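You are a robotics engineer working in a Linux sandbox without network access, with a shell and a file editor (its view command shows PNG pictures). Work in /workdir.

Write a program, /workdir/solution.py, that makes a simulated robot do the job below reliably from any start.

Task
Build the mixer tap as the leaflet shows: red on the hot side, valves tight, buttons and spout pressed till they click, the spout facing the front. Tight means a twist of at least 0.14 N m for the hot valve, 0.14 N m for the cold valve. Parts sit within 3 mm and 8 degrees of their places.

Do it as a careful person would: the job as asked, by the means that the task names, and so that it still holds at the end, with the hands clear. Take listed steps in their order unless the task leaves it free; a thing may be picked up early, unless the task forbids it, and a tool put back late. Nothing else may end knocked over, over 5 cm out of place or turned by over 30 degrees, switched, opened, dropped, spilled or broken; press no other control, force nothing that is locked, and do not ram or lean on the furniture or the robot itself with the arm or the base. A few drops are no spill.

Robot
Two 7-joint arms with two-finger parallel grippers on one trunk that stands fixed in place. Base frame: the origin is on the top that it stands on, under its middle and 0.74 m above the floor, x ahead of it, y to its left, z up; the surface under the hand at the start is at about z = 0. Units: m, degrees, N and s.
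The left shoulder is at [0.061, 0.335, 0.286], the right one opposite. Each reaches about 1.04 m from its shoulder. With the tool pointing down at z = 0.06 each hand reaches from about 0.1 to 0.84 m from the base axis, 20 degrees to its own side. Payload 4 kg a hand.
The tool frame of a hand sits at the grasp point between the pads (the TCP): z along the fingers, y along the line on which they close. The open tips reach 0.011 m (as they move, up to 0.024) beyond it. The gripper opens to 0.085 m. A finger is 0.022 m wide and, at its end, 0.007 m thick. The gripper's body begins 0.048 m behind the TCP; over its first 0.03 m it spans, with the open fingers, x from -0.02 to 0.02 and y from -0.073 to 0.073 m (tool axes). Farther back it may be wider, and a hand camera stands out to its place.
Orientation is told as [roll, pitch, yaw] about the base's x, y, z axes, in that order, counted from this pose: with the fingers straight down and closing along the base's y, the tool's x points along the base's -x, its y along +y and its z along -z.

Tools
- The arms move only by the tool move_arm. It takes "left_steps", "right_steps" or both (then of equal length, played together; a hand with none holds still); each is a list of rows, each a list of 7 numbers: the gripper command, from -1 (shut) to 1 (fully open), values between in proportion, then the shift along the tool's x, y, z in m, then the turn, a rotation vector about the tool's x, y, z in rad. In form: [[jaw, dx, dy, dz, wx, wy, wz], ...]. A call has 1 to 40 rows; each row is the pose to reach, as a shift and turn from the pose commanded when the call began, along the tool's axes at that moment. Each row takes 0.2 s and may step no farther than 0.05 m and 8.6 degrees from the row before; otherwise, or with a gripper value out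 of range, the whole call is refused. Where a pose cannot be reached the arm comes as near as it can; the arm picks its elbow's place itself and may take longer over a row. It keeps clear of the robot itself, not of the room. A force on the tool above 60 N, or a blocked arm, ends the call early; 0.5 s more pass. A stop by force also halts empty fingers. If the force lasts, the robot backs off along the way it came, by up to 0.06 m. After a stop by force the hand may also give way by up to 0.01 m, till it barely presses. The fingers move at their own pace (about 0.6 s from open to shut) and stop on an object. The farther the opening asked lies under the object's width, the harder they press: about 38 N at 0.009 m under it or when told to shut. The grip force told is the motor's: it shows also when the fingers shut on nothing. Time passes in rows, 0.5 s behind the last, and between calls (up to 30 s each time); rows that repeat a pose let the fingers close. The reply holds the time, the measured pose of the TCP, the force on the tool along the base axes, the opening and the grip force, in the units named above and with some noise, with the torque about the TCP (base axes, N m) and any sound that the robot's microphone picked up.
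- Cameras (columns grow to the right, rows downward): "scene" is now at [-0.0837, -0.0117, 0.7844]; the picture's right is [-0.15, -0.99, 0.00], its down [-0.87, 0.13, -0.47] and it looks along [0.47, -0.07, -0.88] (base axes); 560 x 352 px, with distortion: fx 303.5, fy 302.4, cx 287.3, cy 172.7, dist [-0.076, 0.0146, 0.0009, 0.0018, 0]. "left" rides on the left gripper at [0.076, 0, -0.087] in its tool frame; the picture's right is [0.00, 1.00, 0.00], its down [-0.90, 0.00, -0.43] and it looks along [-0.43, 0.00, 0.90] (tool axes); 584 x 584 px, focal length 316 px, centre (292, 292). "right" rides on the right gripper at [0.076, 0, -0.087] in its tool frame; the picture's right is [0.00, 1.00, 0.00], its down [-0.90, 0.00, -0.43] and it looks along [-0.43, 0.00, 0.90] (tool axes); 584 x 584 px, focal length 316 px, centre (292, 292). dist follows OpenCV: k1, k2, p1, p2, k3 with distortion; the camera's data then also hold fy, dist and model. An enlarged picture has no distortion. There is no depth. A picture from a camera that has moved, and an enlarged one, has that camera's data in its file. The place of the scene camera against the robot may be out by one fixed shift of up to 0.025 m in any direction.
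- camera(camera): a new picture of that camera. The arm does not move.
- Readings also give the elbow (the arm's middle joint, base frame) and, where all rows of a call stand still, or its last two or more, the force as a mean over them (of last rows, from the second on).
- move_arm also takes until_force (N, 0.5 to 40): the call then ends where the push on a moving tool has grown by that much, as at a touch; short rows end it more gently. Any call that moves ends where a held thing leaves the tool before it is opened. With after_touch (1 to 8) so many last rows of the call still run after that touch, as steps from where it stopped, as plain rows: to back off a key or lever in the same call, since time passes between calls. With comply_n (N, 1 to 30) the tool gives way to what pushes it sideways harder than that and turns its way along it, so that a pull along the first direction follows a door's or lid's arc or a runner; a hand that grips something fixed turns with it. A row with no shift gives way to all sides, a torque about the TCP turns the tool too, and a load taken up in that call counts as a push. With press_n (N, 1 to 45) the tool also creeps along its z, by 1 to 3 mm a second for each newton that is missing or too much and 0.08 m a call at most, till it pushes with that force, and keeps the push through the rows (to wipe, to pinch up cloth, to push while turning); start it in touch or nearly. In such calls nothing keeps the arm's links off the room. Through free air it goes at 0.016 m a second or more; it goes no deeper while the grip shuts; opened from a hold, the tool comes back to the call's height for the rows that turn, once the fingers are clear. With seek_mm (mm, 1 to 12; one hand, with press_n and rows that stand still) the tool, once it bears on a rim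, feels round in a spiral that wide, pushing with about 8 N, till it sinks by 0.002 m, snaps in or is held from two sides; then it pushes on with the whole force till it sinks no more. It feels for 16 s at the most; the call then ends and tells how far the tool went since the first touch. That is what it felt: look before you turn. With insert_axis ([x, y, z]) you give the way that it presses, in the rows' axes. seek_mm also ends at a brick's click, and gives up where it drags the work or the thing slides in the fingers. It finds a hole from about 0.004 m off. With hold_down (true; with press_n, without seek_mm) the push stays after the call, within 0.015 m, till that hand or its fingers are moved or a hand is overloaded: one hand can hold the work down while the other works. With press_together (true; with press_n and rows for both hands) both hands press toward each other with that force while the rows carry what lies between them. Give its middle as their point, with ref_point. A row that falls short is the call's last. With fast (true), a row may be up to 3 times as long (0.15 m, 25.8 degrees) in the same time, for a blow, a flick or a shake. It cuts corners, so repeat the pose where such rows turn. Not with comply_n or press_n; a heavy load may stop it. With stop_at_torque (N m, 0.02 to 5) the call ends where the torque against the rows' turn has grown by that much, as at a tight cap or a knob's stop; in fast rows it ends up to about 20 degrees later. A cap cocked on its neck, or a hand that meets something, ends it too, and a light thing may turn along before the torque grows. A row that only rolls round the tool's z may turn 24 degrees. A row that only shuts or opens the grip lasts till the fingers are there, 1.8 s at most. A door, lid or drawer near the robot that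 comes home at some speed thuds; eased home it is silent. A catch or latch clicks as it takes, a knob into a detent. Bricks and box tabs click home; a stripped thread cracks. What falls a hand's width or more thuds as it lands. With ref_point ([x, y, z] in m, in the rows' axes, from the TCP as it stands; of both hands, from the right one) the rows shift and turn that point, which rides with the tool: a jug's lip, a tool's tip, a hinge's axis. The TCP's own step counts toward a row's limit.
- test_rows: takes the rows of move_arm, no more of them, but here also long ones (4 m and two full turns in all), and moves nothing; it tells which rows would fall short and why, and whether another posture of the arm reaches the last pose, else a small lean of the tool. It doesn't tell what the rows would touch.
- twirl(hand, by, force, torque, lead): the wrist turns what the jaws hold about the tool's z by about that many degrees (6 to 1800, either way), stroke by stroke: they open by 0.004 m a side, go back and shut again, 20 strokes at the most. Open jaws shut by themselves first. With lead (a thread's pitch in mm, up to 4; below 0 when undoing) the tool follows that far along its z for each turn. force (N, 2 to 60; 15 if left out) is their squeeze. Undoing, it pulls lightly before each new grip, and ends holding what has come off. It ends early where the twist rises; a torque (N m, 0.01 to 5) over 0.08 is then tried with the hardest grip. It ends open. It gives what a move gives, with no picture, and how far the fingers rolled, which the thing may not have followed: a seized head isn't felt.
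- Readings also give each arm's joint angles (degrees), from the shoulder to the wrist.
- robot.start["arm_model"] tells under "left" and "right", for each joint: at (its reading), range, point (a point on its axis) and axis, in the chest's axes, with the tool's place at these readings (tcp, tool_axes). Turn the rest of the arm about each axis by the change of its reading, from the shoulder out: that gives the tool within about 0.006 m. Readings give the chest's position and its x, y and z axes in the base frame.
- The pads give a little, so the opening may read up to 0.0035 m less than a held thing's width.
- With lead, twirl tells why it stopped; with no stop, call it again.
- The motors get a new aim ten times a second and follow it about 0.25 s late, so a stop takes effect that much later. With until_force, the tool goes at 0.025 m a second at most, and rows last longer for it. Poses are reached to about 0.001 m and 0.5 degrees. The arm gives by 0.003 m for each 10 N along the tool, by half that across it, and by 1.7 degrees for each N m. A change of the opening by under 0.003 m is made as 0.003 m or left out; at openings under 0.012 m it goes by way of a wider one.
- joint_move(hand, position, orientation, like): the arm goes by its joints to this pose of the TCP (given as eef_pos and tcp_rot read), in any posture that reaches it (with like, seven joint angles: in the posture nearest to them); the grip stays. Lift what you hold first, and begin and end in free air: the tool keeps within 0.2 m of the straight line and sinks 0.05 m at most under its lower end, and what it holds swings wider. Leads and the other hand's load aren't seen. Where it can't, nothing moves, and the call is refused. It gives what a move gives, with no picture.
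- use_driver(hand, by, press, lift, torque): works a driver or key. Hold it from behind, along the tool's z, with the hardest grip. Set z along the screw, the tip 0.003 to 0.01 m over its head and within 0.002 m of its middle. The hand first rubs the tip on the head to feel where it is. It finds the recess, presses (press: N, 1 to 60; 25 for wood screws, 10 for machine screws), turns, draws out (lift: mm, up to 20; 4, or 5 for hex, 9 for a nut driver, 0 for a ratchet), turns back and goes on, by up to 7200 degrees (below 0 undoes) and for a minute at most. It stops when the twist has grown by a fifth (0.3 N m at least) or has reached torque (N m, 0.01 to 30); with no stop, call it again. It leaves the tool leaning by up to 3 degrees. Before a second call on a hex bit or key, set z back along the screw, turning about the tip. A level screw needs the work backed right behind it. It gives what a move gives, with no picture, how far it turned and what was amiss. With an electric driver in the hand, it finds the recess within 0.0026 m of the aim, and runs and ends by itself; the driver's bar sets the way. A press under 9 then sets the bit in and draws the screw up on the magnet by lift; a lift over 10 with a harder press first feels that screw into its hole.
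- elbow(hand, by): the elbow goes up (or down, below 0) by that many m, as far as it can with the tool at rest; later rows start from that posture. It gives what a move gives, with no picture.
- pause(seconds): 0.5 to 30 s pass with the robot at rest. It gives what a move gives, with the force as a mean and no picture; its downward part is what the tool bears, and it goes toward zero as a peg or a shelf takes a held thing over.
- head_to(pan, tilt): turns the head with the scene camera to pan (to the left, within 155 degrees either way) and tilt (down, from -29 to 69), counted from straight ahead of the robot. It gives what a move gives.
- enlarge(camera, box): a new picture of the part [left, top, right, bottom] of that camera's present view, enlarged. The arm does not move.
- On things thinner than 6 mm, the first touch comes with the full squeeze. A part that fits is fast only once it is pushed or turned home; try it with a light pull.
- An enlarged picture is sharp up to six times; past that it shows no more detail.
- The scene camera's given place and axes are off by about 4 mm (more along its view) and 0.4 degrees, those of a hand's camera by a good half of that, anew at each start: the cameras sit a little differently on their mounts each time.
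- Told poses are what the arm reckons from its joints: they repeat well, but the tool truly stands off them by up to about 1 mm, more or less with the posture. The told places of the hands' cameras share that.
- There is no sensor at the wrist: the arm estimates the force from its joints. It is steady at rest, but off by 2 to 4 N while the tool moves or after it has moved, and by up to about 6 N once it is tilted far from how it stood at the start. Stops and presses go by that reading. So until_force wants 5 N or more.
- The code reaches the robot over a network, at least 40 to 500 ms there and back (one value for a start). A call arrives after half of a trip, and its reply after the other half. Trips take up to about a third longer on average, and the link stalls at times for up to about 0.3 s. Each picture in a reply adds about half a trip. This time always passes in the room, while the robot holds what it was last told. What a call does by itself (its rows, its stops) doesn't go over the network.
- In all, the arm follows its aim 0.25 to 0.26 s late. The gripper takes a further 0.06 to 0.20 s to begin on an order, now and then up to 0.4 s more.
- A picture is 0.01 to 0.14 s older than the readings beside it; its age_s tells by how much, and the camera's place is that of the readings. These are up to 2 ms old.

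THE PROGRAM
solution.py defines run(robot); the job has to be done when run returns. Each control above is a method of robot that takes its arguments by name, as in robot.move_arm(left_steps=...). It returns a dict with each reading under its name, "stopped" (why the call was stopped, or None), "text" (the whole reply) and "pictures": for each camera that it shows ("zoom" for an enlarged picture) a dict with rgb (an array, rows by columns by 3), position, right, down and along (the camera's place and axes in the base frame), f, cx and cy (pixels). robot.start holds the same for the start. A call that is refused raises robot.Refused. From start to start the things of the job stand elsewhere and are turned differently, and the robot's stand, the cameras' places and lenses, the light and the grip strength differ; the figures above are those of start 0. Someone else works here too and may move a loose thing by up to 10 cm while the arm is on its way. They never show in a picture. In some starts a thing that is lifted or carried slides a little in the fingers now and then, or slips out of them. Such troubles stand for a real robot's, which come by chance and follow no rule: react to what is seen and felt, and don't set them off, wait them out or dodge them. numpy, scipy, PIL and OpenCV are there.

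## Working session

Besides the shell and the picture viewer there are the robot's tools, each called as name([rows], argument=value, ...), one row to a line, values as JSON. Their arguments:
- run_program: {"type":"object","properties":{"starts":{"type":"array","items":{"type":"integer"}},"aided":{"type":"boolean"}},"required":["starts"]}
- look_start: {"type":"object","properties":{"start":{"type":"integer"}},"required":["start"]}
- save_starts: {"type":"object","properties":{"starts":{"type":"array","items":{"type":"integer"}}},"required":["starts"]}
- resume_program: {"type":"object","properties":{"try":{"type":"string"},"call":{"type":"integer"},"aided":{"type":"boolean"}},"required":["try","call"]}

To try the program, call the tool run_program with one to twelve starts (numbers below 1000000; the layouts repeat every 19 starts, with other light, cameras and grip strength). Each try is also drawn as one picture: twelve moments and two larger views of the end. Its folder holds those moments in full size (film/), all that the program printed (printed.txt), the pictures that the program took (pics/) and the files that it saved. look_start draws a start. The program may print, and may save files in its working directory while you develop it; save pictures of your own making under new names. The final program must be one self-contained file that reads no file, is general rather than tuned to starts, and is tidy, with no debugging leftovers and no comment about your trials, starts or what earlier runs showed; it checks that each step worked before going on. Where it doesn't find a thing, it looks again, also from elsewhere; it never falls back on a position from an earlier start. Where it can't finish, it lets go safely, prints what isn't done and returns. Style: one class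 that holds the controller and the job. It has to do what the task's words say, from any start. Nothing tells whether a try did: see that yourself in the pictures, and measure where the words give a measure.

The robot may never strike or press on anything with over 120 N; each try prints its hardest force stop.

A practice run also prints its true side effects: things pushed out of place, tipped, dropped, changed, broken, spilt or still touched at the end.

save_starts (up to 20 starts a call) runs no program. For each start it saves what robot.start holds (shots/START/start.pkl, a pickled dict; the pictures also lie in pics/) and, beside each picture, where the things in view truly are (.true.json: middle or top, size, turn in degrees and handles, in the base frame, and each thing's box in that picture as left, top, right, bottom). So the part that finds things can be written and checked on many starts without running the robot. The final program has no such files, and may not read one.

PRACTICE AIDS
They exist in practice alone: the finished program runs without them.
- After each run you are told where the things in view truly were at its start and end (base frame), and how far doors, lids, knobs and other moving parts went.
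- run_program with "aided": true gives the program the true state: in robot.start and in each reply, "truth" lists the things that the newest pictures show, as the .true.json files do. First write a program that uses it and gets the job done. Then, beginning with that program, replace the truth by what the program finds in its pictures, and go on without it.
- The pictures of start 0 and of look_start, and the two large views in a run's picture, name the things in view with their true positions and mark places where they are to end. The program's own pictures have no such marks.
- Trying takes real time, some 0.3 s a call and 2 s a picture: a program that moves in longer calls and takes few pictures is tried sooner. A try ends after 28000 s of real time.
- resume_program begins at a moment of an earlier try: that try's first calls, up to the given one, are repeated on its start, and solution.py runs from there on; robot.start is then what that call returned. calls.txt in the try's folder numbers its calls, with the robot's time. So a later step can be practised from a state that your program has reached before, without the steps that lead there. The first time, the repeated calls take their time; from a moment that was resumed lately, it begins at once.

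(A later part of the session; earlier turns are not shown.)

```bash
cd /workdir && wc -l src/*.py && cat src/p1.py
```

```text
  194 src/p1.py
  327 src/p2.py
  253 src/p3.py
  364 src/p4.py
  591 src/p5.py
 1729 total
"""Builds the mixer tap that the leaflet shows.

Parts are found by fitting their drawn edges to the pictures, taken with a grasp that is planned
for wherever they lie, and put home by sight and touch. Each one is looked at again before the
next step begins.

Poses are 4 x 4 matrices. Lengths are in m and angles in degrees; the drawings of parts are in mm.
A RuntimeError stands for a setback from which a step may start over.
"""
from contextlib import suppress
from itertools import product
from types import SimpleNamespace as Record

import cv2
import numpy as np
from numpy.linalg import inv, norm
from scipy import ndimage
from scipy.spatial.transform import Rotation


# ---------------------------------------------------------------------------------- geometry

def unit(v):
    return v / (norm(v, axis=-1, keepdims=True) + 1e-12)


def shift(x=0.0, y=0.0, z=0.0):
    pose = np.eye(4)
    pose[:3, 3] = x, y, z
    return pose


def turn(axis, degrees):
    """The rotation, or the array of rotations, about the axis 'x', 'y' or 'z'."""
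    angle = np.radians(degrees)
    i, j = {'x': (1, 2), 'y': (2, 0), 'z': (0, 1)}[axis]
    pose = np.zeros(np.shape(angle) + (4, 4)) + np.eye(4)
    pose[..., i, i] = pose[..., j, j] = np.cos(angle)
    pose[..., j, i], pose[..., i, j] = np.sin(angle), -np.sin(angle)
    return pose


CIRCLE = turn('z', np.arange(0, 360, 20))[:, :3, 0]


def as_pose(step):
    """The pose of a shift and a rotation vector (rad)."""
    pose = shift(*step[:3])
    pose[:3, :3] = cv2.Rodrigues(np.array(step[3:6], float))[0]
    return pose


def as_step(pose):
    return np.r_[pose[:3, 3], Rotation.from_matrix(pose[:3, :3]).as_rotvec()]


def apart(a, b):
    """The distance and the angle between two poses."""
    step = as_step(inv(a) @ b)
    return norm(step[:3]), np.degrees(norm(step[3:]))


def moved(pose, points):
    return np.atleast_2d(points) @ np.swapaxes(pose[..., :3, :3], -1, -2) + pose[..., None, :3, 3]


def tilt_of(pose):
    return np.degrees(np.arccos(np.clip(pose[..., 2, 2], -1, 1)))


def heading_of(pose):
    return np.degrees(np.arctan2(pose[..., 1, 0] - pose[..., 0, 1], pose[..., 0, 0] + pose[..., 1, 1]))


def wrapped(degrees, period=360):
    return (degrees + period / 2) % period - period / 2


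def cylinder_gaps(points, cylinders):
    """Distances from points to the nearest of some cylinders, each a row of end, end, radius."""
    middle, span = (cylinders[:, :3] + cylinders[:, 3:6]) / 2, cylinders[:, 3:6] - cylinders[:, :3]
    axis = unit(span)
    along = points @ axis.T - (middle * axis).sum(1)
    square = (points ** 2).sum(-1)[..., None] - 2 * points @ middle.T + (middle ** 2).sum(1)
    side = np.sqrt(np.maximum(square - along ** 2, 0)) - cylinders[:, 6]
    end = abs(along) - norm(span, axis=1) / 2
    outside = np.hypot(np.maximum(side, 0), np.maximum(end, 0))
    return (outside + np.minimum(np.maximum(side, end), 0)).min(-1, initial=1.0)


def moved_cylinders(pose, cylinders):
    return np.c_[moved(pose, cylinders[:, :3]), moved(pose, cylinders[:, 3:6]), cylinders[:, 6]]


# --------------------------------------------------------------------------------- the robot

HANDS = {'left': 1, 'right': -1}
DOWN = turn('y', 180)
SHOULDER, UPPER_ARM, FOREARM, WRIST_TO_TCP = np.array([0.06, 0.33, 0.285]), 0.4208, 0.3143, 0.3095
JOINT_LOW = np.array([-160, -115, -160, 20, -160, -108, -163])
JOINT_HIGH = np.array([160, 115, 160, 139, 160, 108, 163])
SWIVELS = np.array([0, -15, 15, -32, 32, -55, 55])
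FULLY_OPEN = 0.085
HAND_CAMERA = shift(0.0758, 0, -0.0866) @ turn('y', -25.51) @ turn('z', 90)
TRUNK = np.array([[0, 0, 0, -0.05, 0, 0.85, 0.07],
                  [0.06, 0.33, 0, 0.06, 0.33, 0.34, 0.06],
                  [0.06, -0.33, 0, 0.06, -0.33, 0.34, 0.06]])


def mirrored(hand, pose):
    """The right arm is the mirror image of the left one."""
    mirror = np.diag([1.0, HANDS[hand], 1.0, 1.0])
    return mirror @ pose @ mirror


def links(hand, joints):
    """The poses of shoulder, elbow, wrist and tool at these joint angles."""
    j = np.moveaxis(joints, -1, 0)
    shoulder = shift(*SHOULDER) @ turn('z', -j[0]) @ turn('y', j[1]) @ turn('z', j[2])
    elbow = shoulder @ shift(z=UPPER_ARM) @ turn('y', j[3])
    wrist = elbow @ shift(z=FOREARM) @ turn('z', j[4]) @ turn('y', j[5]) @ turn('z', j[6] + 180)
    return [mirrored(hand, link) for link in (shoulder, elbow, wrist, wrist @ shift(z=WRIST_TO_TCP))]


def zyz_angles(pose):
    return np.stack([np.degrees(np.arctan2(pose[..., 1, 2], pose[..., 0, 2])), tilt_of(pose),
                     np.degrees(np.arctan2(pose[..., 2, 1], -pose[..., 2, 0]))], -1)


def postures(hand, tools):
    """For each tool pose, the joint angles of several postures and their strain (inf: no reach)."""
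    tools = mirrored(hand, tools)[:, None]
    x, y, z = np.moveaxis(tools[..., :3, 3] - WRIST_TO_TCP * tools[..., :3, 2] - SHOULDER, -1, 0)
    cosine = (x * x + y * y + z * z - UPPER_ARM ** 2 - FOREARM ** 2) / (2 * UPPER_ARM * FOREARM)
    bend = np.arccos(np.clip(cosine, -1, 1))
    lead = np.arctan2(FOREARM * np.sin(bend), UPPER_ARM + FOREARM * np.cos(bend))
    upper = (turn('z', np.degrees(np.arctan2(y, x))) @ turn('y', np.degrees(np.arctan2(np.hypot(x, y), z)))
             @ turn('z', SWIVELS) @ turn('y', -np.degrees(lead)))
    bend = np.degrees(bend) + 0 * SWIVELS
    shoulder = zyz_angles(upper)
    shoulder = np.where(abs(shoulder[..., 2:]) > 90, shoulder * [1, -1, 1] + [180, 0, 180], shoulder)
    wrist = zyz_angles(np.swapaxes(upper @ turn('y', bend), -1, -2) @ tools) - [0, 0, 180]
    joints = np.concatenate([shoulder * [-1, 1, 1], bend[..., None], wrist], -1)
    joints = wrapped(np.concatenate([joints, joints * [1, 1, 1, 1, 1, -1, 1] + [0, 0, 0, 0, 180, 0, 180]], 1))
    room = np.minimum(joints - JOINT_LOW, JOINT_HIGH - joints)
    strain = (0.4 * abs(np.tile(SWIVELS, 2)) + np.maximum([20, 20, 20, 5, 50, 15, 20] - room, 0).sum(-1)
              + 2 * np.maximum(18 - abs(joints[..., 5]), 0))
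    return joints, np.where(room.min(-1) > 0, strain, np.inf)


def arm_spheres(hand, joints):
    """Spheres (centres, radii) round the upper arm and the forearm."""
    shoulder, elbow = links(hand, joints)[:2]
    marks = np.outer([0.5, 0.75, 1], [0, 0, 1])
    return np.concatenate([moved(shoulder, marks * UPPER_ARM), moved(elbow, marks * FOREARM)], -2), 0.075


def tip_reach(opening):
    """How far the fingertips stand beyond the TCP."""
    return 0.011 + (np.sqrt(0.057 ** 2 - (opening / 2 - 0.0049) ** 2) - 0.0428) * 13 / 14


def hand_spheres(opening, fingers=True):
    """Spheres (centres, radii) that make up the hand, in the tool frame."""
    half, tip = 500 * opening, 1000 * tip_reach(opening)
    balls = [(0, 0, -z, 50) for z in (180, 220, 265, 310)] + [(0, 0, -105, 43), (0, 0, -140, 45)]
    balls += [(0, y, -68, 21) for y in (-22, 0, 22)] + [(55, y, -145, 27) for y in (-25, 0, 25)]
    balls += [(78, 0, -95, 24), (48, 0, -110, 24), (-40, 0, -90, 22)]
    for x, side in product((-7, 7), (-1, 1)):
        balls += [(x, side * (48 + half / 4), -62, 16), (x, side * (34 + half * 0.6), -44, 13),
                  (x, side * (half + 16), tip - 50, 12)]
    if fingers:
        for x, side in product((-1, 0, 1), (-1, 1)):
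            balls += [(11 * x, side * (half + y), tip, 0) for y in (0, 7)]
            balls += [((11 - r) * x, side * (half + r), tip - back, r)
                      for back, r in ((4, 3.5), (11, 4), (19, 5), (28, 6.5), (38, 8.5))]
    balls = np.array(balls) / 1000
    return balls[:, :3], balls[:, 3]


def behind_fingers(points, opening):
    """Which of these points, in the hand camera's frame, the fingers hide."""
    half, tip = opening / 2, tip_reach(opening)
    eye = HAND_CAMERA[:3, 3]
    rays = points @ HAND_CAMERA[:3, :3].T + 1e-9
    rays[:, 1] = abs(rays[:, 1])
    hidden = np.zeros(len(points), bool)
    for low, high in (((-0.012, half - 0.0005, tip - 0.04), (0.012, half + 0.011, tip + 0.001)),
                      ((-0.021, half - 0.004, -0.07), (0.021, half + 0.035, tip - 0.036)),
                      ((-0.021, -0.001, -0.1), (0.021, 0.075, -0.046))):
        a, b = (low - eye) / rays, (high - eye) / rays
        hidden |= np.minimum(a, b).max(1) < np.minimum(np.maximum(a, b).min(1), 1.02)
    return hidden
```

```bash
cd /workdir && cat src/p3.py
```

```text
# ------------------------------------------------------------------------ the tap and its bench
# The bench frame lies on the table under the middle of the tap body, with the front toward -x.
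# A part's frame lies in the middle of its foot, with z up along its axis.

HERE = np.eye(4)
SEAT_SPAN = 0.076
BOARD_MIDDLE, BOARD_SIZE = 0.06, (0.26, 0.68)
SIDE_WALL, BACK_WALL, FRONT_EDGE = 0.595, 0.43, -0.365
LEAFLET_FOOT, LEAFLET_SLOPE, LEAFLET_WIDTH, LEAFLET_TOP = 0.205, 54, 0.42, 0.27
# Blocks that stand on the table, as middle x and y, half sizes and top: board, body, its plate, the spout's
# cradle, and the rests of washers and valves.
BLOCKS = np.array([(60, 0, 130, 340, 12), (0, 0, 45, 125, 38), (0, 0, 28, 104, 48),
                   (90.5, 94, 17, 4, 20), (90.5, 23, 17, 4, 20), (135, -34, 4, 17, 20),
                   (-25, 185, 10.5, 10.5, 21), (-25, -185, 10.5, 10.5, 21), (50, 185, 8, 8, 14.5), (50, -185, 8, 8, 14.5)]) / 1000


def upright(x, y, *steps):
    """Cylinders on one upright axis, each given as radius, foot and top in mm."""
    return [(x, y, foot, x, y, top, radius) for radius, foot, top in steps]


BOSS_POSTS = np.array(upright(0, 0, (16, 0, 78)) + [
    post for y in (-76, 76) for post in upright(0, y, (18.3, 0, 66), (11, 0, 68.8))]) / 1000
RESTS = np.array([(x, y, 0) for x in (-25, 50) for y in (-185, 185)]) / 1000
POSTS = np.r_[BOSS_POSTS, np.array([
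    post for side in (-1, 1) for post in upright(-25, 185 * side, (15, 0, 21), (11, 0, 25))
    + upright(50, 185 * side, (12.5, 0, 28.5)) + upright(60, 275 * side, (4, 0, 24))]) / 1000]

SEAT = [(8.5, 46, 0), (19, 46, 0), (19, 64.5), (17.5, 66), (11, 66, 0.7), (11, 68.3, 0.7), (10.5, 68.8, 0.7),
        (9, 68.8), (8.5, 68.3)]
SOCKET = [(8.5, 46, 0), (16, 46, 0), (16, 76.8), (14.8, 78), (9.7, 78), (8.5, 76.8)]
WASHER = [(12, 0.1, 0.3), (16.5, 0.1, 0.3), (17, 0.6), (17, 3.4), (16.5, 3.9, 0.5), (12, 3.9, 0.5), (11.5, 3.4),
          (11.5, 0.6)]
STEM = [(0, 34.7), (4, 34.7, 0.5), (4, 61.5, 0.5), (3, 63.2, 0.5), (0, 63.2)]
VALVE = [(0, 0), (6, 0, 0.5), (7, 1, 0.5), (7, 14.5, 0), (14.5, 14.5, 0), (14.9, 15.7), (14, 18, 0, 0), (14, 31.8, 1.5),
         (13.2, 34.7)] + STEM[1:]
COVER = [(20, 0), (24.6, 0, 0.5), (24.6, 3.7), (22.7, 5.5), (22.8, 35.2, 0), (22, 38.4, 0), (19.6, 41.9), (18.4, 42.6),
         (12.8, 47), (5.5, 47), (5.5, 44.3, 0.5), (20, 36, 0)]
HUB = [(5.7, 0), (9.8, 0), (11, 1.2), (11, 16.8), (9.8, 18), (5.7, 18), (4.5, 16.8), (4.5, 1.2)]
SPOKE = [(0, 10), (4.2, 10, 0), (3.7, 19, 0), (5, 22, 0), (5.8, 24.5, 0), (4.6, 26.5, 0), (3.1, 28.2, 0.5), (0, 28.2)]
BUTTON = [(4.2, 0), (9.9, 0, 0.5), (10.5, 0.5), (10.5, 5.8), (9.7, 6.1, 0.7, 0), (9.7, 8, 0, 0), (10.5, 8.6),
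          (10.5, 8.9), (8.2, 12), (0, 12), (0, 6), (4.2, 6, 0)]
RING = [(17, 0), (24, 0), (24, 7.7), (19.6, 14), (16.8, 14)]
RISER = [(0, 0), (6.6, 0), (7.6, 1), (7.6, 5), (7.6, 7), (7.6, 12), (7.6, 13.8), (7.6, 22, 0.5), (12.2, 22, 0.5),
         (13.2, 23), (13.2, 28.6), (12.2, 29.6), (9.4, 29.6, 0.5), (9.4, 134, 0), (0, 134)]
STANDING_RISER = [(0, 29.6), (9.4, 29.6, 0), (9.4, 134, 0), (0, 134)]
OUTLET = [(0, 0), (10.5, 0), (11.5, 1), (11.5, 19), (0, 19)]
BEND = [(0, -7.7), (9.4, -7.7, 0), (9.4, 7.7, 0), (0, 7.7)]

BOSSES = [(SOCKET, HERE), (SEAT, shift(y=SEAT_SPAN)), (SEAT, shift(y=-SEAT_SPAN))]
SPOKES = [(SPOKE, shift(z=0.0115) @ turn('z', a) @ turn('y', 90)) for a in (0, 90, 180, 270)]
ARC = [(BEND, shift(-0.0438, 0, 0.134) @ turn('y', -a) @ shift(0.0433)) for a in range(9, 180, 18)]
SPOUT = [(RISER, HERE), (OUTLET, shift(-0.0876, 0, 0.11))] + ARC

STANDING_SPOUT = make_shape([(STANDING_RISER, HERE)] + SPOUT[1:], discount=0.25)
CAPPED_HANDLE = make_shape([(HUB, HERE), (BUTTON, shift(z=0.019))] + SPOKES)
BODY = make_shape(BOSSES)
BENCH = make_shape(BOSSES, [[(x + dx * a, y + dy * b, top) for a, b in ((-1, -1), (1, -1), (1, 1), (-1, 1))]
                            for x, y, dx, dy, top in 1000 * BLOCKS[:2]], gap=0.003)
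DOTS = {side: np.array([(-35.6 + x, 91.5 * side + y, 38) for x, y in product((-2, 0, 2), repeat=2)]) / 1000
        for side in (-1, 1)}

LEANS = (0, 10, 20, 32, 45, 55, 65, 80, 90, 115, 125, 135)


def grips(width, height, depths, leans=LEANS, spins=(0,), shifts=(0,), about=HERE, cost=0):
    """Ways to hold a part, each with the tool's pose in the part's frame.

    The jaws close across the part's axis (or that of the pose about), at the given height and spin. The
    fingers lean from that axis, reach past it by one of the depths, and may be shifted sideways (all in mm).
    """
    return [Record(width=width / 1000, lean=lean,
                   cost=cost + 1.5 * min(abs(lean), 90) + 25 * depths.index(depth) + 3 * abs(aside),
                   tool=(about @ turn('z', spin) @ shift(z=height / 1000) @ turn('y', lean) @ DOWN
                         @ shift(aside / 1000, 0, depth / 1000 - tip_reach(width / 1000))))
            for spin, lean, depth, aside in product(spins, sorted({*leans, *(-a for a in leans)}), depths, shifts)
            if lean or not aside]


def make_kind(name, pieces, solids, holds, onto, home, entry, tilts, lays, spins=(0,), tint=None, **traits):
    """A kind of part.

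    onto lists the profiles that show at its place, each with its height. home and entry are the
    heights of its foot when it is put there, and where it first meets the tap. It may be found resting
    at the tilts and spins given, and be laid down at the tilts in lays. tint lists radius and height of
    rings just over its red or blue.
    """
    shape = make_shape(pieces)
    size = norm(shape.hull - shape.middle, axis=1).max()
    cell = float(np.clip(size / 30, 0.0006, 0.002))
    rests = [turn('z', heading) @ turn('y', tilt) @ turn('z', spin) for tilt, spin in product(tilts, spins)
             for heading in np.linspace(0, 360, int(0.9 * np.sin(np.radians(tilt)) * size / cell + 1), False)]
    rings = tint and np.concatenate([radius * CIRCLE + [0, 0, z] for radius, z in tint]) / 1000
    traits = {'period': 15,           # a spin by this much makes no difference to it
              'aligned': False,       # whether it has to end square with the body
              'headings': range(0, 360, traits.get('period', 15)),  # at which it may be put on
              'fastening': None,
              'travel': 0,            # how far its fastening draws it in
              'overshoot': 0.004,     # how far under its home the hand aims in putting it on
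              'slack': 0.002,         # by how much its height on its place may seem to differ
              'play': 0.002,          # how far off the middle it still finds its way on
              'stand_off': 0.05,      # how far behind a grasp the open hand is clear of it
              'seated_grips': holds,  # for turning and fastening it on its place
              'rough_grips': [],      # good enough only for laying it down elsewhere
              'colours': ('red', 'blue') if tint else (None, None), **traits}
    return Record(name=name, shape=shape, size=size, cell=cell, solids=np.array(solids) / 1000, grips=holds,
                  place=make_shape([(profile, shift(z=z / 1000)) for profile, z in onto]), home=home / 1000,
                  entry=entry / 1000, rests=np.array(rests), lays=lays, spins=spins, tint=rings, **traits)


ASIDE = (0, -6, 6)
KINDS = [
    make_kind('washer', [(WASHER, HERE)], upright(0, 0, (17, 0, 4)),
              grips(34, 2, (2.2, 1.5, 0.8), LEANS[:4], shifts=ASIDE), [(SEAT, 0)], 66, 68.8,
              (0, 20, 40, 60), (0, 45), tint=[(14.5, 4.7)], colours=('red', 'red'), slack=0.0015, play=0.001),
    make_kind('valve', [(VALVE, HERE)], upright(0, 0, (8, 0, 15), (15.5, 14.5, 35), (4, 35, 63)),
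              grips(27.5, 26, (6, 3), LEANS[:9]), [(SEAT, 0), (WASHER, 66)], 61, 70,
              (0, 72, 90, 108), (90,), tint=[(7, 35.5), (11.5, 35.5), (14.3, 33.5)], period=60, fastening='thread',
              travel=0.0045, overshoot=0.0085, seated_grips=grips(27.5, 26, (6, 3), (0,))),
    make_kind('cover', [(COVER, HERE)], upright(0, 0, (23.5, 0, 41), (17, 41, 47)),
              grips(47, 28, (10, 5)), [(SEAT, 0), (VALVE, 56.5)], 48, 78,
              (0, 15, 30, 45, 90, 180), (0, 90)),
    make_kind('handle', [(HUB, HERE)] + SPOKES,
              upright(0, 0, (11, 0, 18)) + [(-28.5, 0, 11.5, 28.5, 0, 11.5, 5.5), (0, -28.5, 11.5, 0, 28.5, 11.5, 5.5)],
              grips(36, 11.5, (8.5, 5), (0, 10), [45]) + grips(38, 11.5, (8.5, 7), (20,), [45])
              + grips(41.5, 11.5, (9.5,), (32,), [45], cost=30) + grips(57, 11.5, (7, 4), shifts=ASIDE, cost=30),
              [(COVER, 48), (STEM, 56.5)], 95, 119.5,
              (0, 15, 30, 45, 150, 180), (0, 35, 50, 65), range(0, 90, 15), period=90, aligned=True,
              rough_grips=[grip for roll in (0, -15, 15, -30, 30) for grip in grips(
                  11.6, 0, (5, 3), (0, 20), (0, 180), about=shift(0.027, 0, 0.0115) @ turn('x', roll), cost=abs(roll))]),
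    make_kind('button', [(BUTTON, HERE)], upright(0, 0, (10.5, 0, 12)),
              grips(21, 6, (4.2, 2.5), shifts=ASIDE), [(HUB, 95), (STEM, 56.5)], 114, 119.5,
              (0, 25, 90, 180), (0, 35, 50, 90), tint=[(5, 12.7), (9.3, 11.6), (10.7, 9.7)], fastening='snap',
              slack=0.0025, play=0.0015),
    make_kind('ring', [(RING, HERE)], upright(0, 0, (24, 0, 14)),
              grips(48, 6, (4, 2.5), shifts=ASIDE), [(SOCKET, 0)], 48, 78,
              (0, 15, 30, 45, 160, 180), (0, 35, 50, 65), play=0.0015),
    make_kind('spout', SPOUT,
              upright(0, 0, (8, 0, 22), (13.5, 22, 30), (10, 30, 134)) + upright(-88, 0, (11.5, 110, 134))
              + [(*1000 * moved(pose, np.array([[0, 0, -0.008], [0, 0, 0.008]])).ravel(), 10) for _, pose in ARC],
              grips(19.5, 102, (13, 10, 7, 4), (40, 50, 65, 80, 90), (-90, 90)), [(SOCKET, 0), (RING, 48)], 58, 78,
              (90,), (90,), (-90, 90), period=360, aligned=True, headings=range(-75, 76, 15), fastening='snap',
              travel=0.0015, overshoot=-0.001, slack=0.004, stand_off=0.08,
              seated_grips=grips(19.5, 140, (12,), (0,), (0, 180)))]


def sides_of(kind):
    return (0,) if kind.name in ('ring', 'spout') else (1, -1)


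def make_steps(hot_side):
    """The leaflet's steps in order. The sides of a pair take turns at coming first, which saves a change of hands."""
    steps, below = [], {}
    for number, kind in enumerate(KINDS):
        for side in sides_of(kind)[::(-1) ** number]:
            axis = shift(y=side * SEAT_SPAN)
            steps.append(Record(kind=kind, title={hot_side: 'hot ', -hot_side: 'cold ', 0: ''}[side] + kind.name,
                                tint=kind.colours[side != hot_side], axis=axis, below=below.get(side),
                                place=axis @ shift(z=kind.home),
                                goals=axis @ shift(z=kind.home) @ turn('z', kind.headings),
                                captive=STANDING_SPOUT if kind.name == 'spout' else None,
                                part=None, fast=False, done=False, tries=0, turnovers=0))
            below[side] = steps[-1]
    return steps


def make_part(kind, pose, tint=None, evidence=0):
    """A loose part. Once on its place it has a step; views holds each hand's latest pictures of it."""
    return Record(kind=kind, pose=pose, tint=tint, evidence=evidence, step=None, views={}, failures=0)


def middle_of(kind, pose):
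    return moved(pose, kind.shape.middle)[..., 0, :]


def solids_of(part):
    return moved_cylinders(part.pose, part.kind.solids)


def followed(kind, before, after):
    """The least motion that takes a part from one pose to another, given its symmetry."""
    period = kind.period if kind.aligned else 1e-3
    spin = heading_of(inv(before) @ after)
    return after @ turn('z', wrapped(spin, period) - spin) @ inv(before)


def slid_poses(kind, pose, pads):
    """Poses into which a held part may have slid, or swung about the line on which the pads close."""
    step = min(np.degrees(0.005 / kind.size), 9)
    swings = pads @ turn('y', np.arange(-36, 36.1, step)) @ inv(pads) @ pose
    spins = turn('z', np.arange(-60, 61, 12) if kind.period == 360 else [0])
    drops = [shift(*drop * way) for drop, way in product(np.arange(-0.004, 0.03, 2 * kind.cell + 0.003),
                                                         (pads[:3, 2], DOWN[:3, 2]))]
    return (np.array(drops)[:, None, None] @ swings[:, None] @ spins).reshape(-1, 4, 4)


def tint_of(kind, pose, view):
    if kind.tint is None:
        return None
    eye = moved(inv(pose), view.camera[:3, 3])[0]
    hue = hue_at(view, moved(pose, kind.tint[~self_hidden(kind.shape, kind.tint, eye)]))
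    return hue if hue in kind.colours else None


def favour(poses):
    """A head start for the poses in which parts rest most often: upright, or else lying or upside down."""
    tilt = tilt_of(poses)
    return 0.05 * (tilt < 8) + 0.04 * (abs(wrapped(tilt, 90)) < 8)


def varied_best(poses, scores, count):
    """The best few of some scored poses that are not alike."""
    chosen = []
    for i in np.argsort(-scores)[:12 * count]:
        if len(chosen) < count and all(poses[i, :3, 2] @ poses[j, :3, 2] < 0.97
                                       or norm(poses[i, :3, 3] - poses[j, :3, 3]) > 0.004 for j in chosen):
            chosen.append(i)
    return poses[chosen], scores[chosen]


def best_fit(kind, views, guesses, rise, tip, widths=FINE, floor=None):
    """The pose of a resting part, fitted from the best of some guesses, and its support in the last view.

    rise and tip tell how far off its height and its tilt (rad) may be. A part that nearly stands
    upright is taken to do so, and to stand on the floor if it is near it.
    """
    def fitted(guess, height, tilt):
        new, supports = fit(kind.shape, views, guess, [0.006, 0.006, height, tilt, tilt, 0.2], widths)
        return Record(pose=new, seen=supports[-1], merit=np.mean(supports))

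    best = max((fitted(guess, rise, tip) for guess in guesses), key=lambda found: found.merit + favour(found.pose))
    if tilt_of(best.pose) < 10:
        level = shift(*middle_of(kind, best.pose)) @ turn('z', heading_of(best.pose)) @ shift(*-kind.shape.middle)
        sink = floor(moved(level, kind.shape.hull)).max() - level[2, 3] if floor else np.inf
        if abs(sink) < 0.006:
            ray = middle_of(kind, level) - views[-1].camera[:3, 3]
            level, rise = shift(*sink * ray / ray[2]) @ level, 0.0003
        level = fitted(level, rise, 1e-6)
        if level.merit > best.merit - 0.05:
            best = level
    return best.pose, best.seen


def captive_fit(shape, kind, view, place, heading):
    """The pose and the support of a part that can only turn and rock on its place, probably at this heading."""
    poses = place @ turn('z', [heading, *range(0, kind.period, 5)])
    near = cropped(view, moved(place, shape.middle * [0, 0, 1])[0], 1.3 * kind.size, kind.cell)
    scores = slide_over(shape, near, poses, 0.004, False)[1]
    fits = [fit(shape, [view], guess, [0.0005, 0.0005, 0.0005, 0.02, 0.02, 0.1], (4, *FINE), np.array([0, 0, 0.012]))
            for guess in poses[[0, scores.argmax()]]]
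    pose, (seen,) = max(fits, key=lambda result: result[1])
    return pose, seen
```

```bash
cd /workdir && cat src/p4.py
```

```text
# ----------------------------------------------------------------------------------- the job

TOUCH = 7            # N of push that count as a touch
TIGHT = 0.3          # N m: well over the twist asked for, as the wrist feels it only roughly
THREAD_PITCH = 1.5   # mm
GAPS = (0.009, 0.004)  # by how much the fingers open wider than a part, with room and without
HOVER = 0.14         # the height at which a part waits over its place
CONVINCING = 0.42    # support from which a part counts as seen
CLEAR = 0.05         # evidence from which a part counts as found, rather than as a faint lead
TRIES = 14           # how often a step is taken up before the job is left undone


class TapBuilder:
    """Drives the two arms and the cameras, and builds the tap with them."""

    def __init__(self, robot):
        self.robot = robot
        self.readings = robot.start
        self.lenses = robot.start['pictures']
        self.mounts = {camera: HERE for camera in ('scene', *HANDS)}
        self.drift = {hand: np.zeros(3) for hand in HANDS}
        self.jaws = {hand: FULLY_OPEN for hand in HANDS}
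        self.parked = set()
        self.rest_joints = {}
        self.hand = 'left'
        self.stand_off = 0
        self.held = None
        self.slipped = None
        self.clicked = False
        self.bench = None
        self.bench_for = {}
        self.leaflet = 0.0
        self.hot_side = None
        self.parts = []
        self.false_leads = []
        self.lost_track = True

    # ---- controls and readings

    def call(self, control, **arguments):
        reply = getattr(self.robot, control)(**arguments)
        self.readings = {**self.readings, **reply}
        sounds = [line for line in reply['text'].splitlines() if line.startswith('heard')]
        self.clicked |= any('snap' in sound or 'click' in sound for sound in sounds)
        if self.held and ('left the tool' in (reply['stopped'] or '') or self.opening() < 0.003):
            self.held.part.pose = self.tool() @ self.held.in_hand
            self.slipped, self.held, self.lost_track = self.held.part, None, True
            raise RuntimeError('it slipped out of the fingers')
        return reply

    def tool(self, hand=None):
        """A hand's pose, reckoned so that it agrees with the told place of its camera."""
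        hand = hand or self.hand
        pose = shift(*self.readings[hand + '_eef_pos'] + self.drift[hand])
        pose[:3, :3] = Rotation.from_euler('xyz', self.readings[hand + '_tcp_rot'], degrees=True).as_matrix()
        return pose @ DOWN

    def joints(self, hand=None):
        return np.array(self.readings[(hand or self.hand) + '_joint angles'], float)

    def opening(self, hand=None):
        return self.readings[(hand or self.hand) + '_opening']

    def play(self, steps, wider=0, **options):
        """Moves the working hand through these shifts and turns. Tells why it stopped, if it did."""
        jaws = np.clip(2 * (np.full(len(steps), self.jaws[self.hand]) + wider) / FULLY_OPEN - 1, -1, 1)
        self.parked.discard(self.hand)
        return self.call('move_arm', **{self.hand + '_steps': np.c_[jaws, steps].tolist()}, **options)['stopped']

    def set_jaws(self, opening):
        if abs(opening - self.jaws[self.hand]) > 0.001:
            self.jaws[self.hand] = opening
            self.play(np.zeros((1, 6)))

    def close_on(self, width):
        """Shuts the fingers by small steps, as a blow would tilt a part. Tells whether they hold this width."""
        openings = [*np.arange(self.jaws[self.hand] - 0.0031, max(width - 0.011, 0.012), -0.0031), 0]
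        self.jaws[self.hand] = 0.0
        self.play(np.zeros((len(openings), 6)), np.array(openings))
        return abs(self.opening() - width) < 0.005

    def slide(self, goal, stride=0.03, rest=0, **options):
        """Moves the tool straight to a pose. Tells why it stopped, if it did."""
        way = as_step(inv(self.tool()) @ goal)
        count = int(min(max(norm(way[:3]) / stride, np.degrees(norm(way[3:])) / 7) + 1, 38))
        stopped = self.play([way * min(k / count, 1) for k in range(1, count + rest + 1)], **options)
        if not options and (stopped or apart(self.tool(), goal)[0] > 0.012):
            raise RuntimeError(f'the arm did not get there ({stopped})')
        return stopped

    def feel(self, goal, force=TOUCH):
        """Creeps to a pose, or as far as a touch. Tells whether it touched."""
        return bool(self.slide(goal, 0.003, until_force=force))

    def creep_up(self, goal, backward, distances):
        """Creeps toward a pose by stages, each of which takes out the error of the last. Tells whether it touched."""
        return any(self.feel(shift(*distance * np.array(backward)) @ goal) for distance in distances)

    # ---- keeping clear of things

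    def floor(self, points):
        """The height of what lies under these points: table, board or tap body."""
        local = moved(inv(self.bench), points)[..., None, :2]
        return ((abs(local - BLOCKS[:, :2]) < BLOCKS[:, 2:4]).all(-1) * BLOCKS[:, 4]).max(-1)

    def things(self, without=None):
        """Cylinders round the posts of the bench and round the parts."""
        return np.concatenate([moved_cylinders(self.bench, POSTS)]
                              + [solids_of(part) for part in self.parts if part is not without])

    def clearance(self, hand, centres, radii, without=None):
        """The least gap between a group of spheres (the last axis of groups) and anything around."""
        other = 'left' if hand == 'right' else 'right'
        posture = self.joints(other) if hand == self.hand else self.rest_joints[other]
        shoulder, elbow, wrist, tool = (link[:3, 3] for link in links(other, posture))
        cylinders = np.r_[TRUNK, [np.r_[a + 0.05 * unit(a - b), b + 0.03 * unit(b - a), radius] for a, b, radius in
                                  ((shoulder, elbow, 0.06), (elbow, wrist, 0.06), (wrist, tool, 0.095))]]
        gaps = centres[..., 2]
        if self.bench is not None:
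            cylinders = np.r_[cylinders, self.things(without)]
            x, y, z = np.moveaxis(moved(inv(self.bench), centres), -1, 0)
            slope = np.radians(LEAFLET_SLOPE)
            leaflet = np.maximum(np.maximum((LEAFLET_FOOT - x) * np.sin(slope) + z * np.cos(slope), z - LEAFLET_TOP),
                                 abs(y - self.leaflet) - LEAFLET_WIDTH / 2 - 0.02)
            gaps = np.min([z, SIDE_WALL - 0.01 - abs(y), BACK_WALL - 0.01 - x, leaflet] + [
                np.maximum(np.maximum(abs(x - bx) - dx, abs(y - by) - dy), z - top) for bx, by, dx, dy, top in BLOCKS], 0)
        points = centres.reshape(-1, 3)
        ends = cylinders[:, :6].reshape(-1, 2, 3)
        near = ((ends.min(1) < points.max(0) + 0.18) & (ends.max(1) > points.min(0) - 0.18)).all(1)
        return (np.minimum(gaps, cylinder_gaps(centres, cylinders[near])) - radii).min(-1)

    def headroom(self, part, pose):
        """How far a part has to rise from this pose to be clear above its neighbours."""
        hull, things = moved(pose, part.kind.shape.hull), self.things(part)
        near = norm(things[:, None, 3:5] - hull[:, :2], axis=2).min(1) < 0.05 + things[:, 6]
        return max(np.max(things[near][:, [2, 5]], initial=0) - hull[:, 2].min() + 0.02, 0.04)

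    def workable(self, hand, stations, without=None, least=0.0001):
        """Which of several courses the hand can follow, each through (tool poses, opening) stations.

        Gives the indices of these courses, and for each its joint angles at the first station and
        their strain, posture by posture.
        """
        index = np.flatnonzero(stations[0][0][:, 2, 2] < 0.1)
        for tools, opening in stations[::-1]:
            if len(index):
                centres, radii = hand_spheres(opening)
                index = index[self.clearance(hand, moved(tools[index], centres), radii, without) > least]
        if not len(index):
            return index, np.zeros((0, 7)), np.zeros(0)
        joints, strain = map(np.array, zip(*(postures(hand, tools[index]) for tools, _ in stations)))
        strain = np.where(abs(joints - joints[0])[..., 4:].max((0, -1)) < 75, strain.max(0), np.inf)
        course, posture = np.nonzero(np.isfinite(strain))
        if len(course):
            free = self.clearance(hand, *arm_spheres(hand, joints[:, course, posture][[0, -1]])).min(0) > 0
            course, posture = course[free], posture[free]
        return index[course], joints[0, course, posture], strain[course, posture]

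    def margin_on(self, route):
        """By how much a route through these joint angles keeps more clearance than it needs."""
        path = np.concatenate([np.linspace(a, b, int(abs(b - a).max() / 3) + 2) for a, b in zip(route, route[1:])])
        tools = links(self.hand, path)[3]
        tools[:, :3, 3] += np.linspace(self.tool()[:3, 3] - tools[0, :3, 3], 0, len(path))
        centres, radii = hand_spheres(self.opening())
        if self.held:
            load = moved(self.held.in_hand, self.held.part.kind.shape.hull)
            centres, radii = np.r_[centres, load], np.r_[radii, np.full(len(load), 0.003)]
        gaps = np.minimum(self.clearance(self.hand, moved(tools, centres), radii, self.held and self.held.part),
                          self.clearance(self.hand, *arm_spheres(self.hand, path)) + 0.015)
        return gaps.min() - min(0.015, gaps[0] - 0.003, gaps[-1] - 0.003)

    def routes_to(self, goal):
        """Routes from the present joint angles to others: straight, raised at the ends, or with the arm swung up."""
        def nearest(tool, joints):
            options, strain = (a[0] for a in postures(self.hand, tool[None]))
            cost = abs(options - joints).max(1) + 0.2 * strain
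            return [options[cost.argmin()]] if np.isfinite(cost.min()) else []

        def raised(joints, rise):
            return nearest(shift(z=rise) @ links(self.hand, joints)[3], joints) if rise else []

        start = self.joints()
        for first, last in sorted(product((0, 0.05, 0.1, 0.18), repeat=2), key=lambda r: sum(r) + 0.1 * all(r)):
            yield [start, *raised(start, first), *raised(goal, last), goal]
        for swing, rise in product((15, 30, 45), (0, 0.08)):
            first, last = [start, *raised(start, rise)], [*raised(goal, rise), goal]
            yield [*first, first[-1] - swing * np.eye(7)[1], last[0] - swing * np.eye(7)[1], *last]
        yield [start, *raised(start, 0.1), *nearest(self.rest_pose(), goal), *raised(goal, 0.1), goal]

    def travel(self, tools, joints, costs):
        """Takes the working hand through free air to the handiest of some poses, each with its posture and cost.

        Gives the index of that pose.
        """
        turns = abs(joints - self.joints()).max(1)
        for i in np.argsort(turns + costs)[:16]:
            distance, angle = apart(self.tool(), tools[i])
            if distance < 0.02 and angle < 15 and turns[i] < 30:
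                self.slide(tools[i], rest=1)
                return i
            for route in self.routes_to(joints[i]):
                if self.margin_on(route) >= 0:
                    self.follow(route, tools[i])
                    return i
        raise RuntimeError('there is no free way for the arm')

    def follow(self, route, tool):
        """Moves the arm by its joints along a route that ends at this tool pose."""
        stops = [q for a, b in zip(route, route[1:]) for q in np.linspace(a, b, int(abs(b - a).max() / 110) + 2)[1:]]
        self.parked.discard(self.hand)
        for stop in stops:
            pose = tool if stop is stops[-1] else links(self.hand, stop)[3]
            orientation = Rotation.from_matrix((pose @ DOWN)[:3, :3]).as_euler('xyz', degrees=True)
            try:
                reply = self.call('joint_move', hand=self.hand, position=(pose[:3, 3] - self.drift[self.hand]).tolist(),
                                  orientation=orientation.tolist(), like=stop.tolist())
            except self.robot.Refused:
                self.slide(pose)
            else:
                if reply['stopped']:
                    raise RuntimeError(reply['stopped'])

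    def reach(self, tools, costs=0):
        """Travels to the handiest of these tool poses."""
        index, joints, strain = self.workable(self.hand, [(tools, self.opening())], self.held and self.held.part)
        if not len(index):
            raise RuntimeError('that is out of reach')
        self.travel(tools[index], joints, strain + (np.zeros(len(tools)) + costs)[index])

    def rest_pose(self):
        side = HANDS[self.hand]
        return shift(0.38, 0.36 * side, 0.36) @ turn('z', 90 * side) @ DOWN

    def park(self, *hands):
        for hand in sorted(set(hands) - self.parked, key=lambda hand: hand != self.hand):
            self.hand = hand
            self.reach(self.rest_pose()[None])
            self.parked.add(hand)
            self.rest_joints[hand] = self.joints()

    def work_with(self, hand):
        self.park(*set(HANDS) - {hand})
        self.hand = hand
        self.bench = self.bench_for.get(hand, self.bench)

    def hand_near(self, point):
        return 'left' if point[1] > self.bench[1, 3] / 2 else 'right'

    # ---- looking

    def enlarged(self, camera, box):
        picture = self.call('enlarge', camera=camera, box=[int(edge) for edge in box])['pictures']['zoom']
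        told = np.eye(4)
        told[:3] = np.c_[picture['right'], picture['down'], picture['along'], picture['position']]
        if camera in HANDS:
            self.drift[camera] += (told - self.tool(camera) @ HAND_CAMERA)[:3, 3]
        return make_view(picture['rgb'], picture['f'], (picture['cx'], picture['cy']), told @ self.mounts[camera],
                         self.opening(camera) if camera in HANDS else None)

    def overview(self):
        return self.enlarged('scene', (0, 0, *self.lenses['scene']['rgb'].shape[1::-1]))

    def scene_view(self, points):
        """A sharp view from the head of all that lies between these points."""
        corners, size = project(self.overview(), points), np.array(self.lenses['scene']['rgb'].shape[1::-1])
        tile = size // 4
        first = np.clip(corners.min(0), 0, size - tile)
        last = np.clip(corners.max(0) - tile, first, size - tile)
        counts = np.ceil((last - first) / (tile - 12)).astype(int) + 1
        return stitched([self.enlarged('scene', (x, y, x + tile[0], y + tile[1]))
                         for x, y in product(*(np.linspace(*span).astype(int) for span in zip(first, last, counts)))])

    def box_round(self, point, radius):
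        """The box in the working hand's picture round a point, or None if it is not well in view."""
        lens = self.lenses[self.hand]
        view = make_view(None, lens['f'], (lens['cx'], lens['cy']), self.tool() @ HAND_CAMERA)
        middle, size = project(view, point), min(lens['rgb'].shape[:2])
        half = int(np.clip(1.15 * radius * magnification(view, point), size / 12 + 1, size / 2))
        if (abs(middle - size / 2) > 0.45 * size).any():
            return None
        middle = np.clip(middle, half, size - half).astype(int)
        return np.r_[middle - half, middle + half]

    def close_up(self, point, radius):
        box = self.box_round(point, radius)
        if box is None:
            raise RuntimeError('it is out of the picture')
        return self.enlarged(self.hand, box)

    def aim_at(self, point, radius, earlier=()):
        """Brings the hand camera to bear on a point, from another side than the earlier views."""
        ray = np.array([-0.22, 0, 0.975])
        tools, costs = [], []
        for yaw, pitch, roll, far in product(range(0, 360, 30), (-35, 0, 25), (-30, 0, 30), (0, 0.07)):
            tool = turn('z', yaw) @ turn('y', pitch) @ turn('x', roll) @ DOWN
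            sight = tool[:3, :3] @ ray
            tool[:3, 3] = point - (0.14 + 1.4 * radius + far) * sight - tool[:3, :3] @ HAND_CAMERA[:3, 3]
            alike = max([sight @ unit(point - view.camera[:3, 3]) for view in earlier], default=0)
            tools.append(tool)
            costs.append(0.8 * (abs(pitch) + abs(roll)) + 400 * far + 2000 * max(alike - 0.87, 0))
        self.reach(np.array(tools), costs)
        self.call('pause', seconds=0.5)

    # ---- finding the bench

    def find_bench(self):
        """Finds the board, the body and the leaflet roughly, with the scene camera."""
        self.mounts['scene'] = HERE
        self.park(*HANDS)
        self.call('head_to', pan=0, tilt=62)
        self.call('pause', seconds=0.5)
        view = self.overview()
        cell = 0.005
        grid = np.moveaxis(np.mgrid[-0.05:0.8:cell, -0.7:0.7:cell, 0.012:0.013][..., 0], 0, -1)
        wood = is_wood(sample(view.rgb, project(view, grid))).astype(float)
        inner, outer = (ndimage.uniform_filter(wood, (np.add(BOARD_SIZE, rim) / cell).astype(int)) for rim in (0, 0.06))
        x, y, _ = grid[np.unravel_index((outer - inner).argmax(), wood.shape)]
        guesses = shift(x, y) @ turn('z', np.arange(-20, 21, 2)) @ shift(-BOARD_MIDDLE)
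        poses, scores = slide_over(BENCH, view, guesses, 0.04)
        pose, (seen,) = fit(BENCH, [view], poses[scores.argmax()], [0.02] * 3 + [0.003, 0.003, 0.03], (8, 5, 3, 2))
        if seen < 0.3:
            raise RuntimeError('the board is not to be seen')
        near = self.scene_view(moved(pose, 1.4 * BODY.hull))
        pose, _ = fit(BENCH, [view, near], pose, [0.002] * 3 + [0.003] * 3, FINE[:3])
        self.bench = shift(*pose[:2, 3]) @ turn('z', heading_of(pose))
        across = np.arange(-0.5, 0.5, cell)
        paper = ~is_wood(sample(view.rgb, project(view, moved(pose, np.c_[0 * across + 0.26, across, 0 * across + 0.02]))))
        self.leaflet = across[ndimage.uniform_filter1d(paper * 1.0, int(LEAFLET_WIDTH / cell), mode='constant').argmax()]
        return view, pose

    def calibrate(self, hand):
        """Finds how this hand's camera sits on its mount, and the body as this arm reckons it."""
        self.work_with(hand)
        side, views = HANDS[hand], []
        self.mounts[hand] = HERE
        for y, z, yaw in ((0.06, 0.25, 90), (0.05, 0.16, 15), (0.07, 0.16, 165), (0, 0.25, 165)):
            self.reach((self.bench @ shift(0, side * y, z) @ turn('z', side * yaw) @ DOWN)[None])
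            self.call('pause', seconds=0.5)
            middle = moved(self.bench, np.array([0, side * 0.035, 0.065]))[0]
            views.append(self.close_up(middle, 0.075 if views else 0.12))
            if len(views) == 1:
                (pose,), _ = slide_over(BODY, cropped(views[0], middle, 0.16, 0.001), self.bench[None], 0.04)
                self.bench, _ = fit(BODY, views, pose, [0.005, 0.005, 1e-4, 1e-5, 1e-5, 0.01], (3, 2, 1))

        def seen_pose(x, view):
            return inv(view.camera @ as_pose(x)) @ self.bench @ as_pose(np.r_[x[6:9], 0, 0, x[9]])

        x = align(BODY, views, seen_pose, [0.003] * 3 + [0.005] * 3 + [0.004, 0.004, 0.0005, 0.01], (3, 2, 1.5, 1, 0.6, 0.4))
        if min(support(BODY, view, seen_pose(x, view)) for view in views) < CONVINCING:
            raise RuntimeError('the tap body is not to be seen clearly')
        self.mounts[hand] = as_pose(x)
        self.bench = self.bench_for[hand] = self.bench @ as_pose(np.r_[x[6:9], 0, 0, x[9]])
        hues = [hue_at(view, moved(self.bench, DOTS[side])) for view in views]
        if any(hues):
            self.hot_side = side if hues.count('red') > hues.count('blue') else -side

    def get_bearings(self):
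        view, bench_in_view = self.find_bench()
        for hand in ('right', 'left'):
            self.calibrate(hand)
        if self.hot_side is None:
            raise RuntimeError('the red and blue dots are not to be seen')
        self.mounts['scene'] = inv(view.camera) @ self.bench @ inv(bench_in_view) @ view.camera
```

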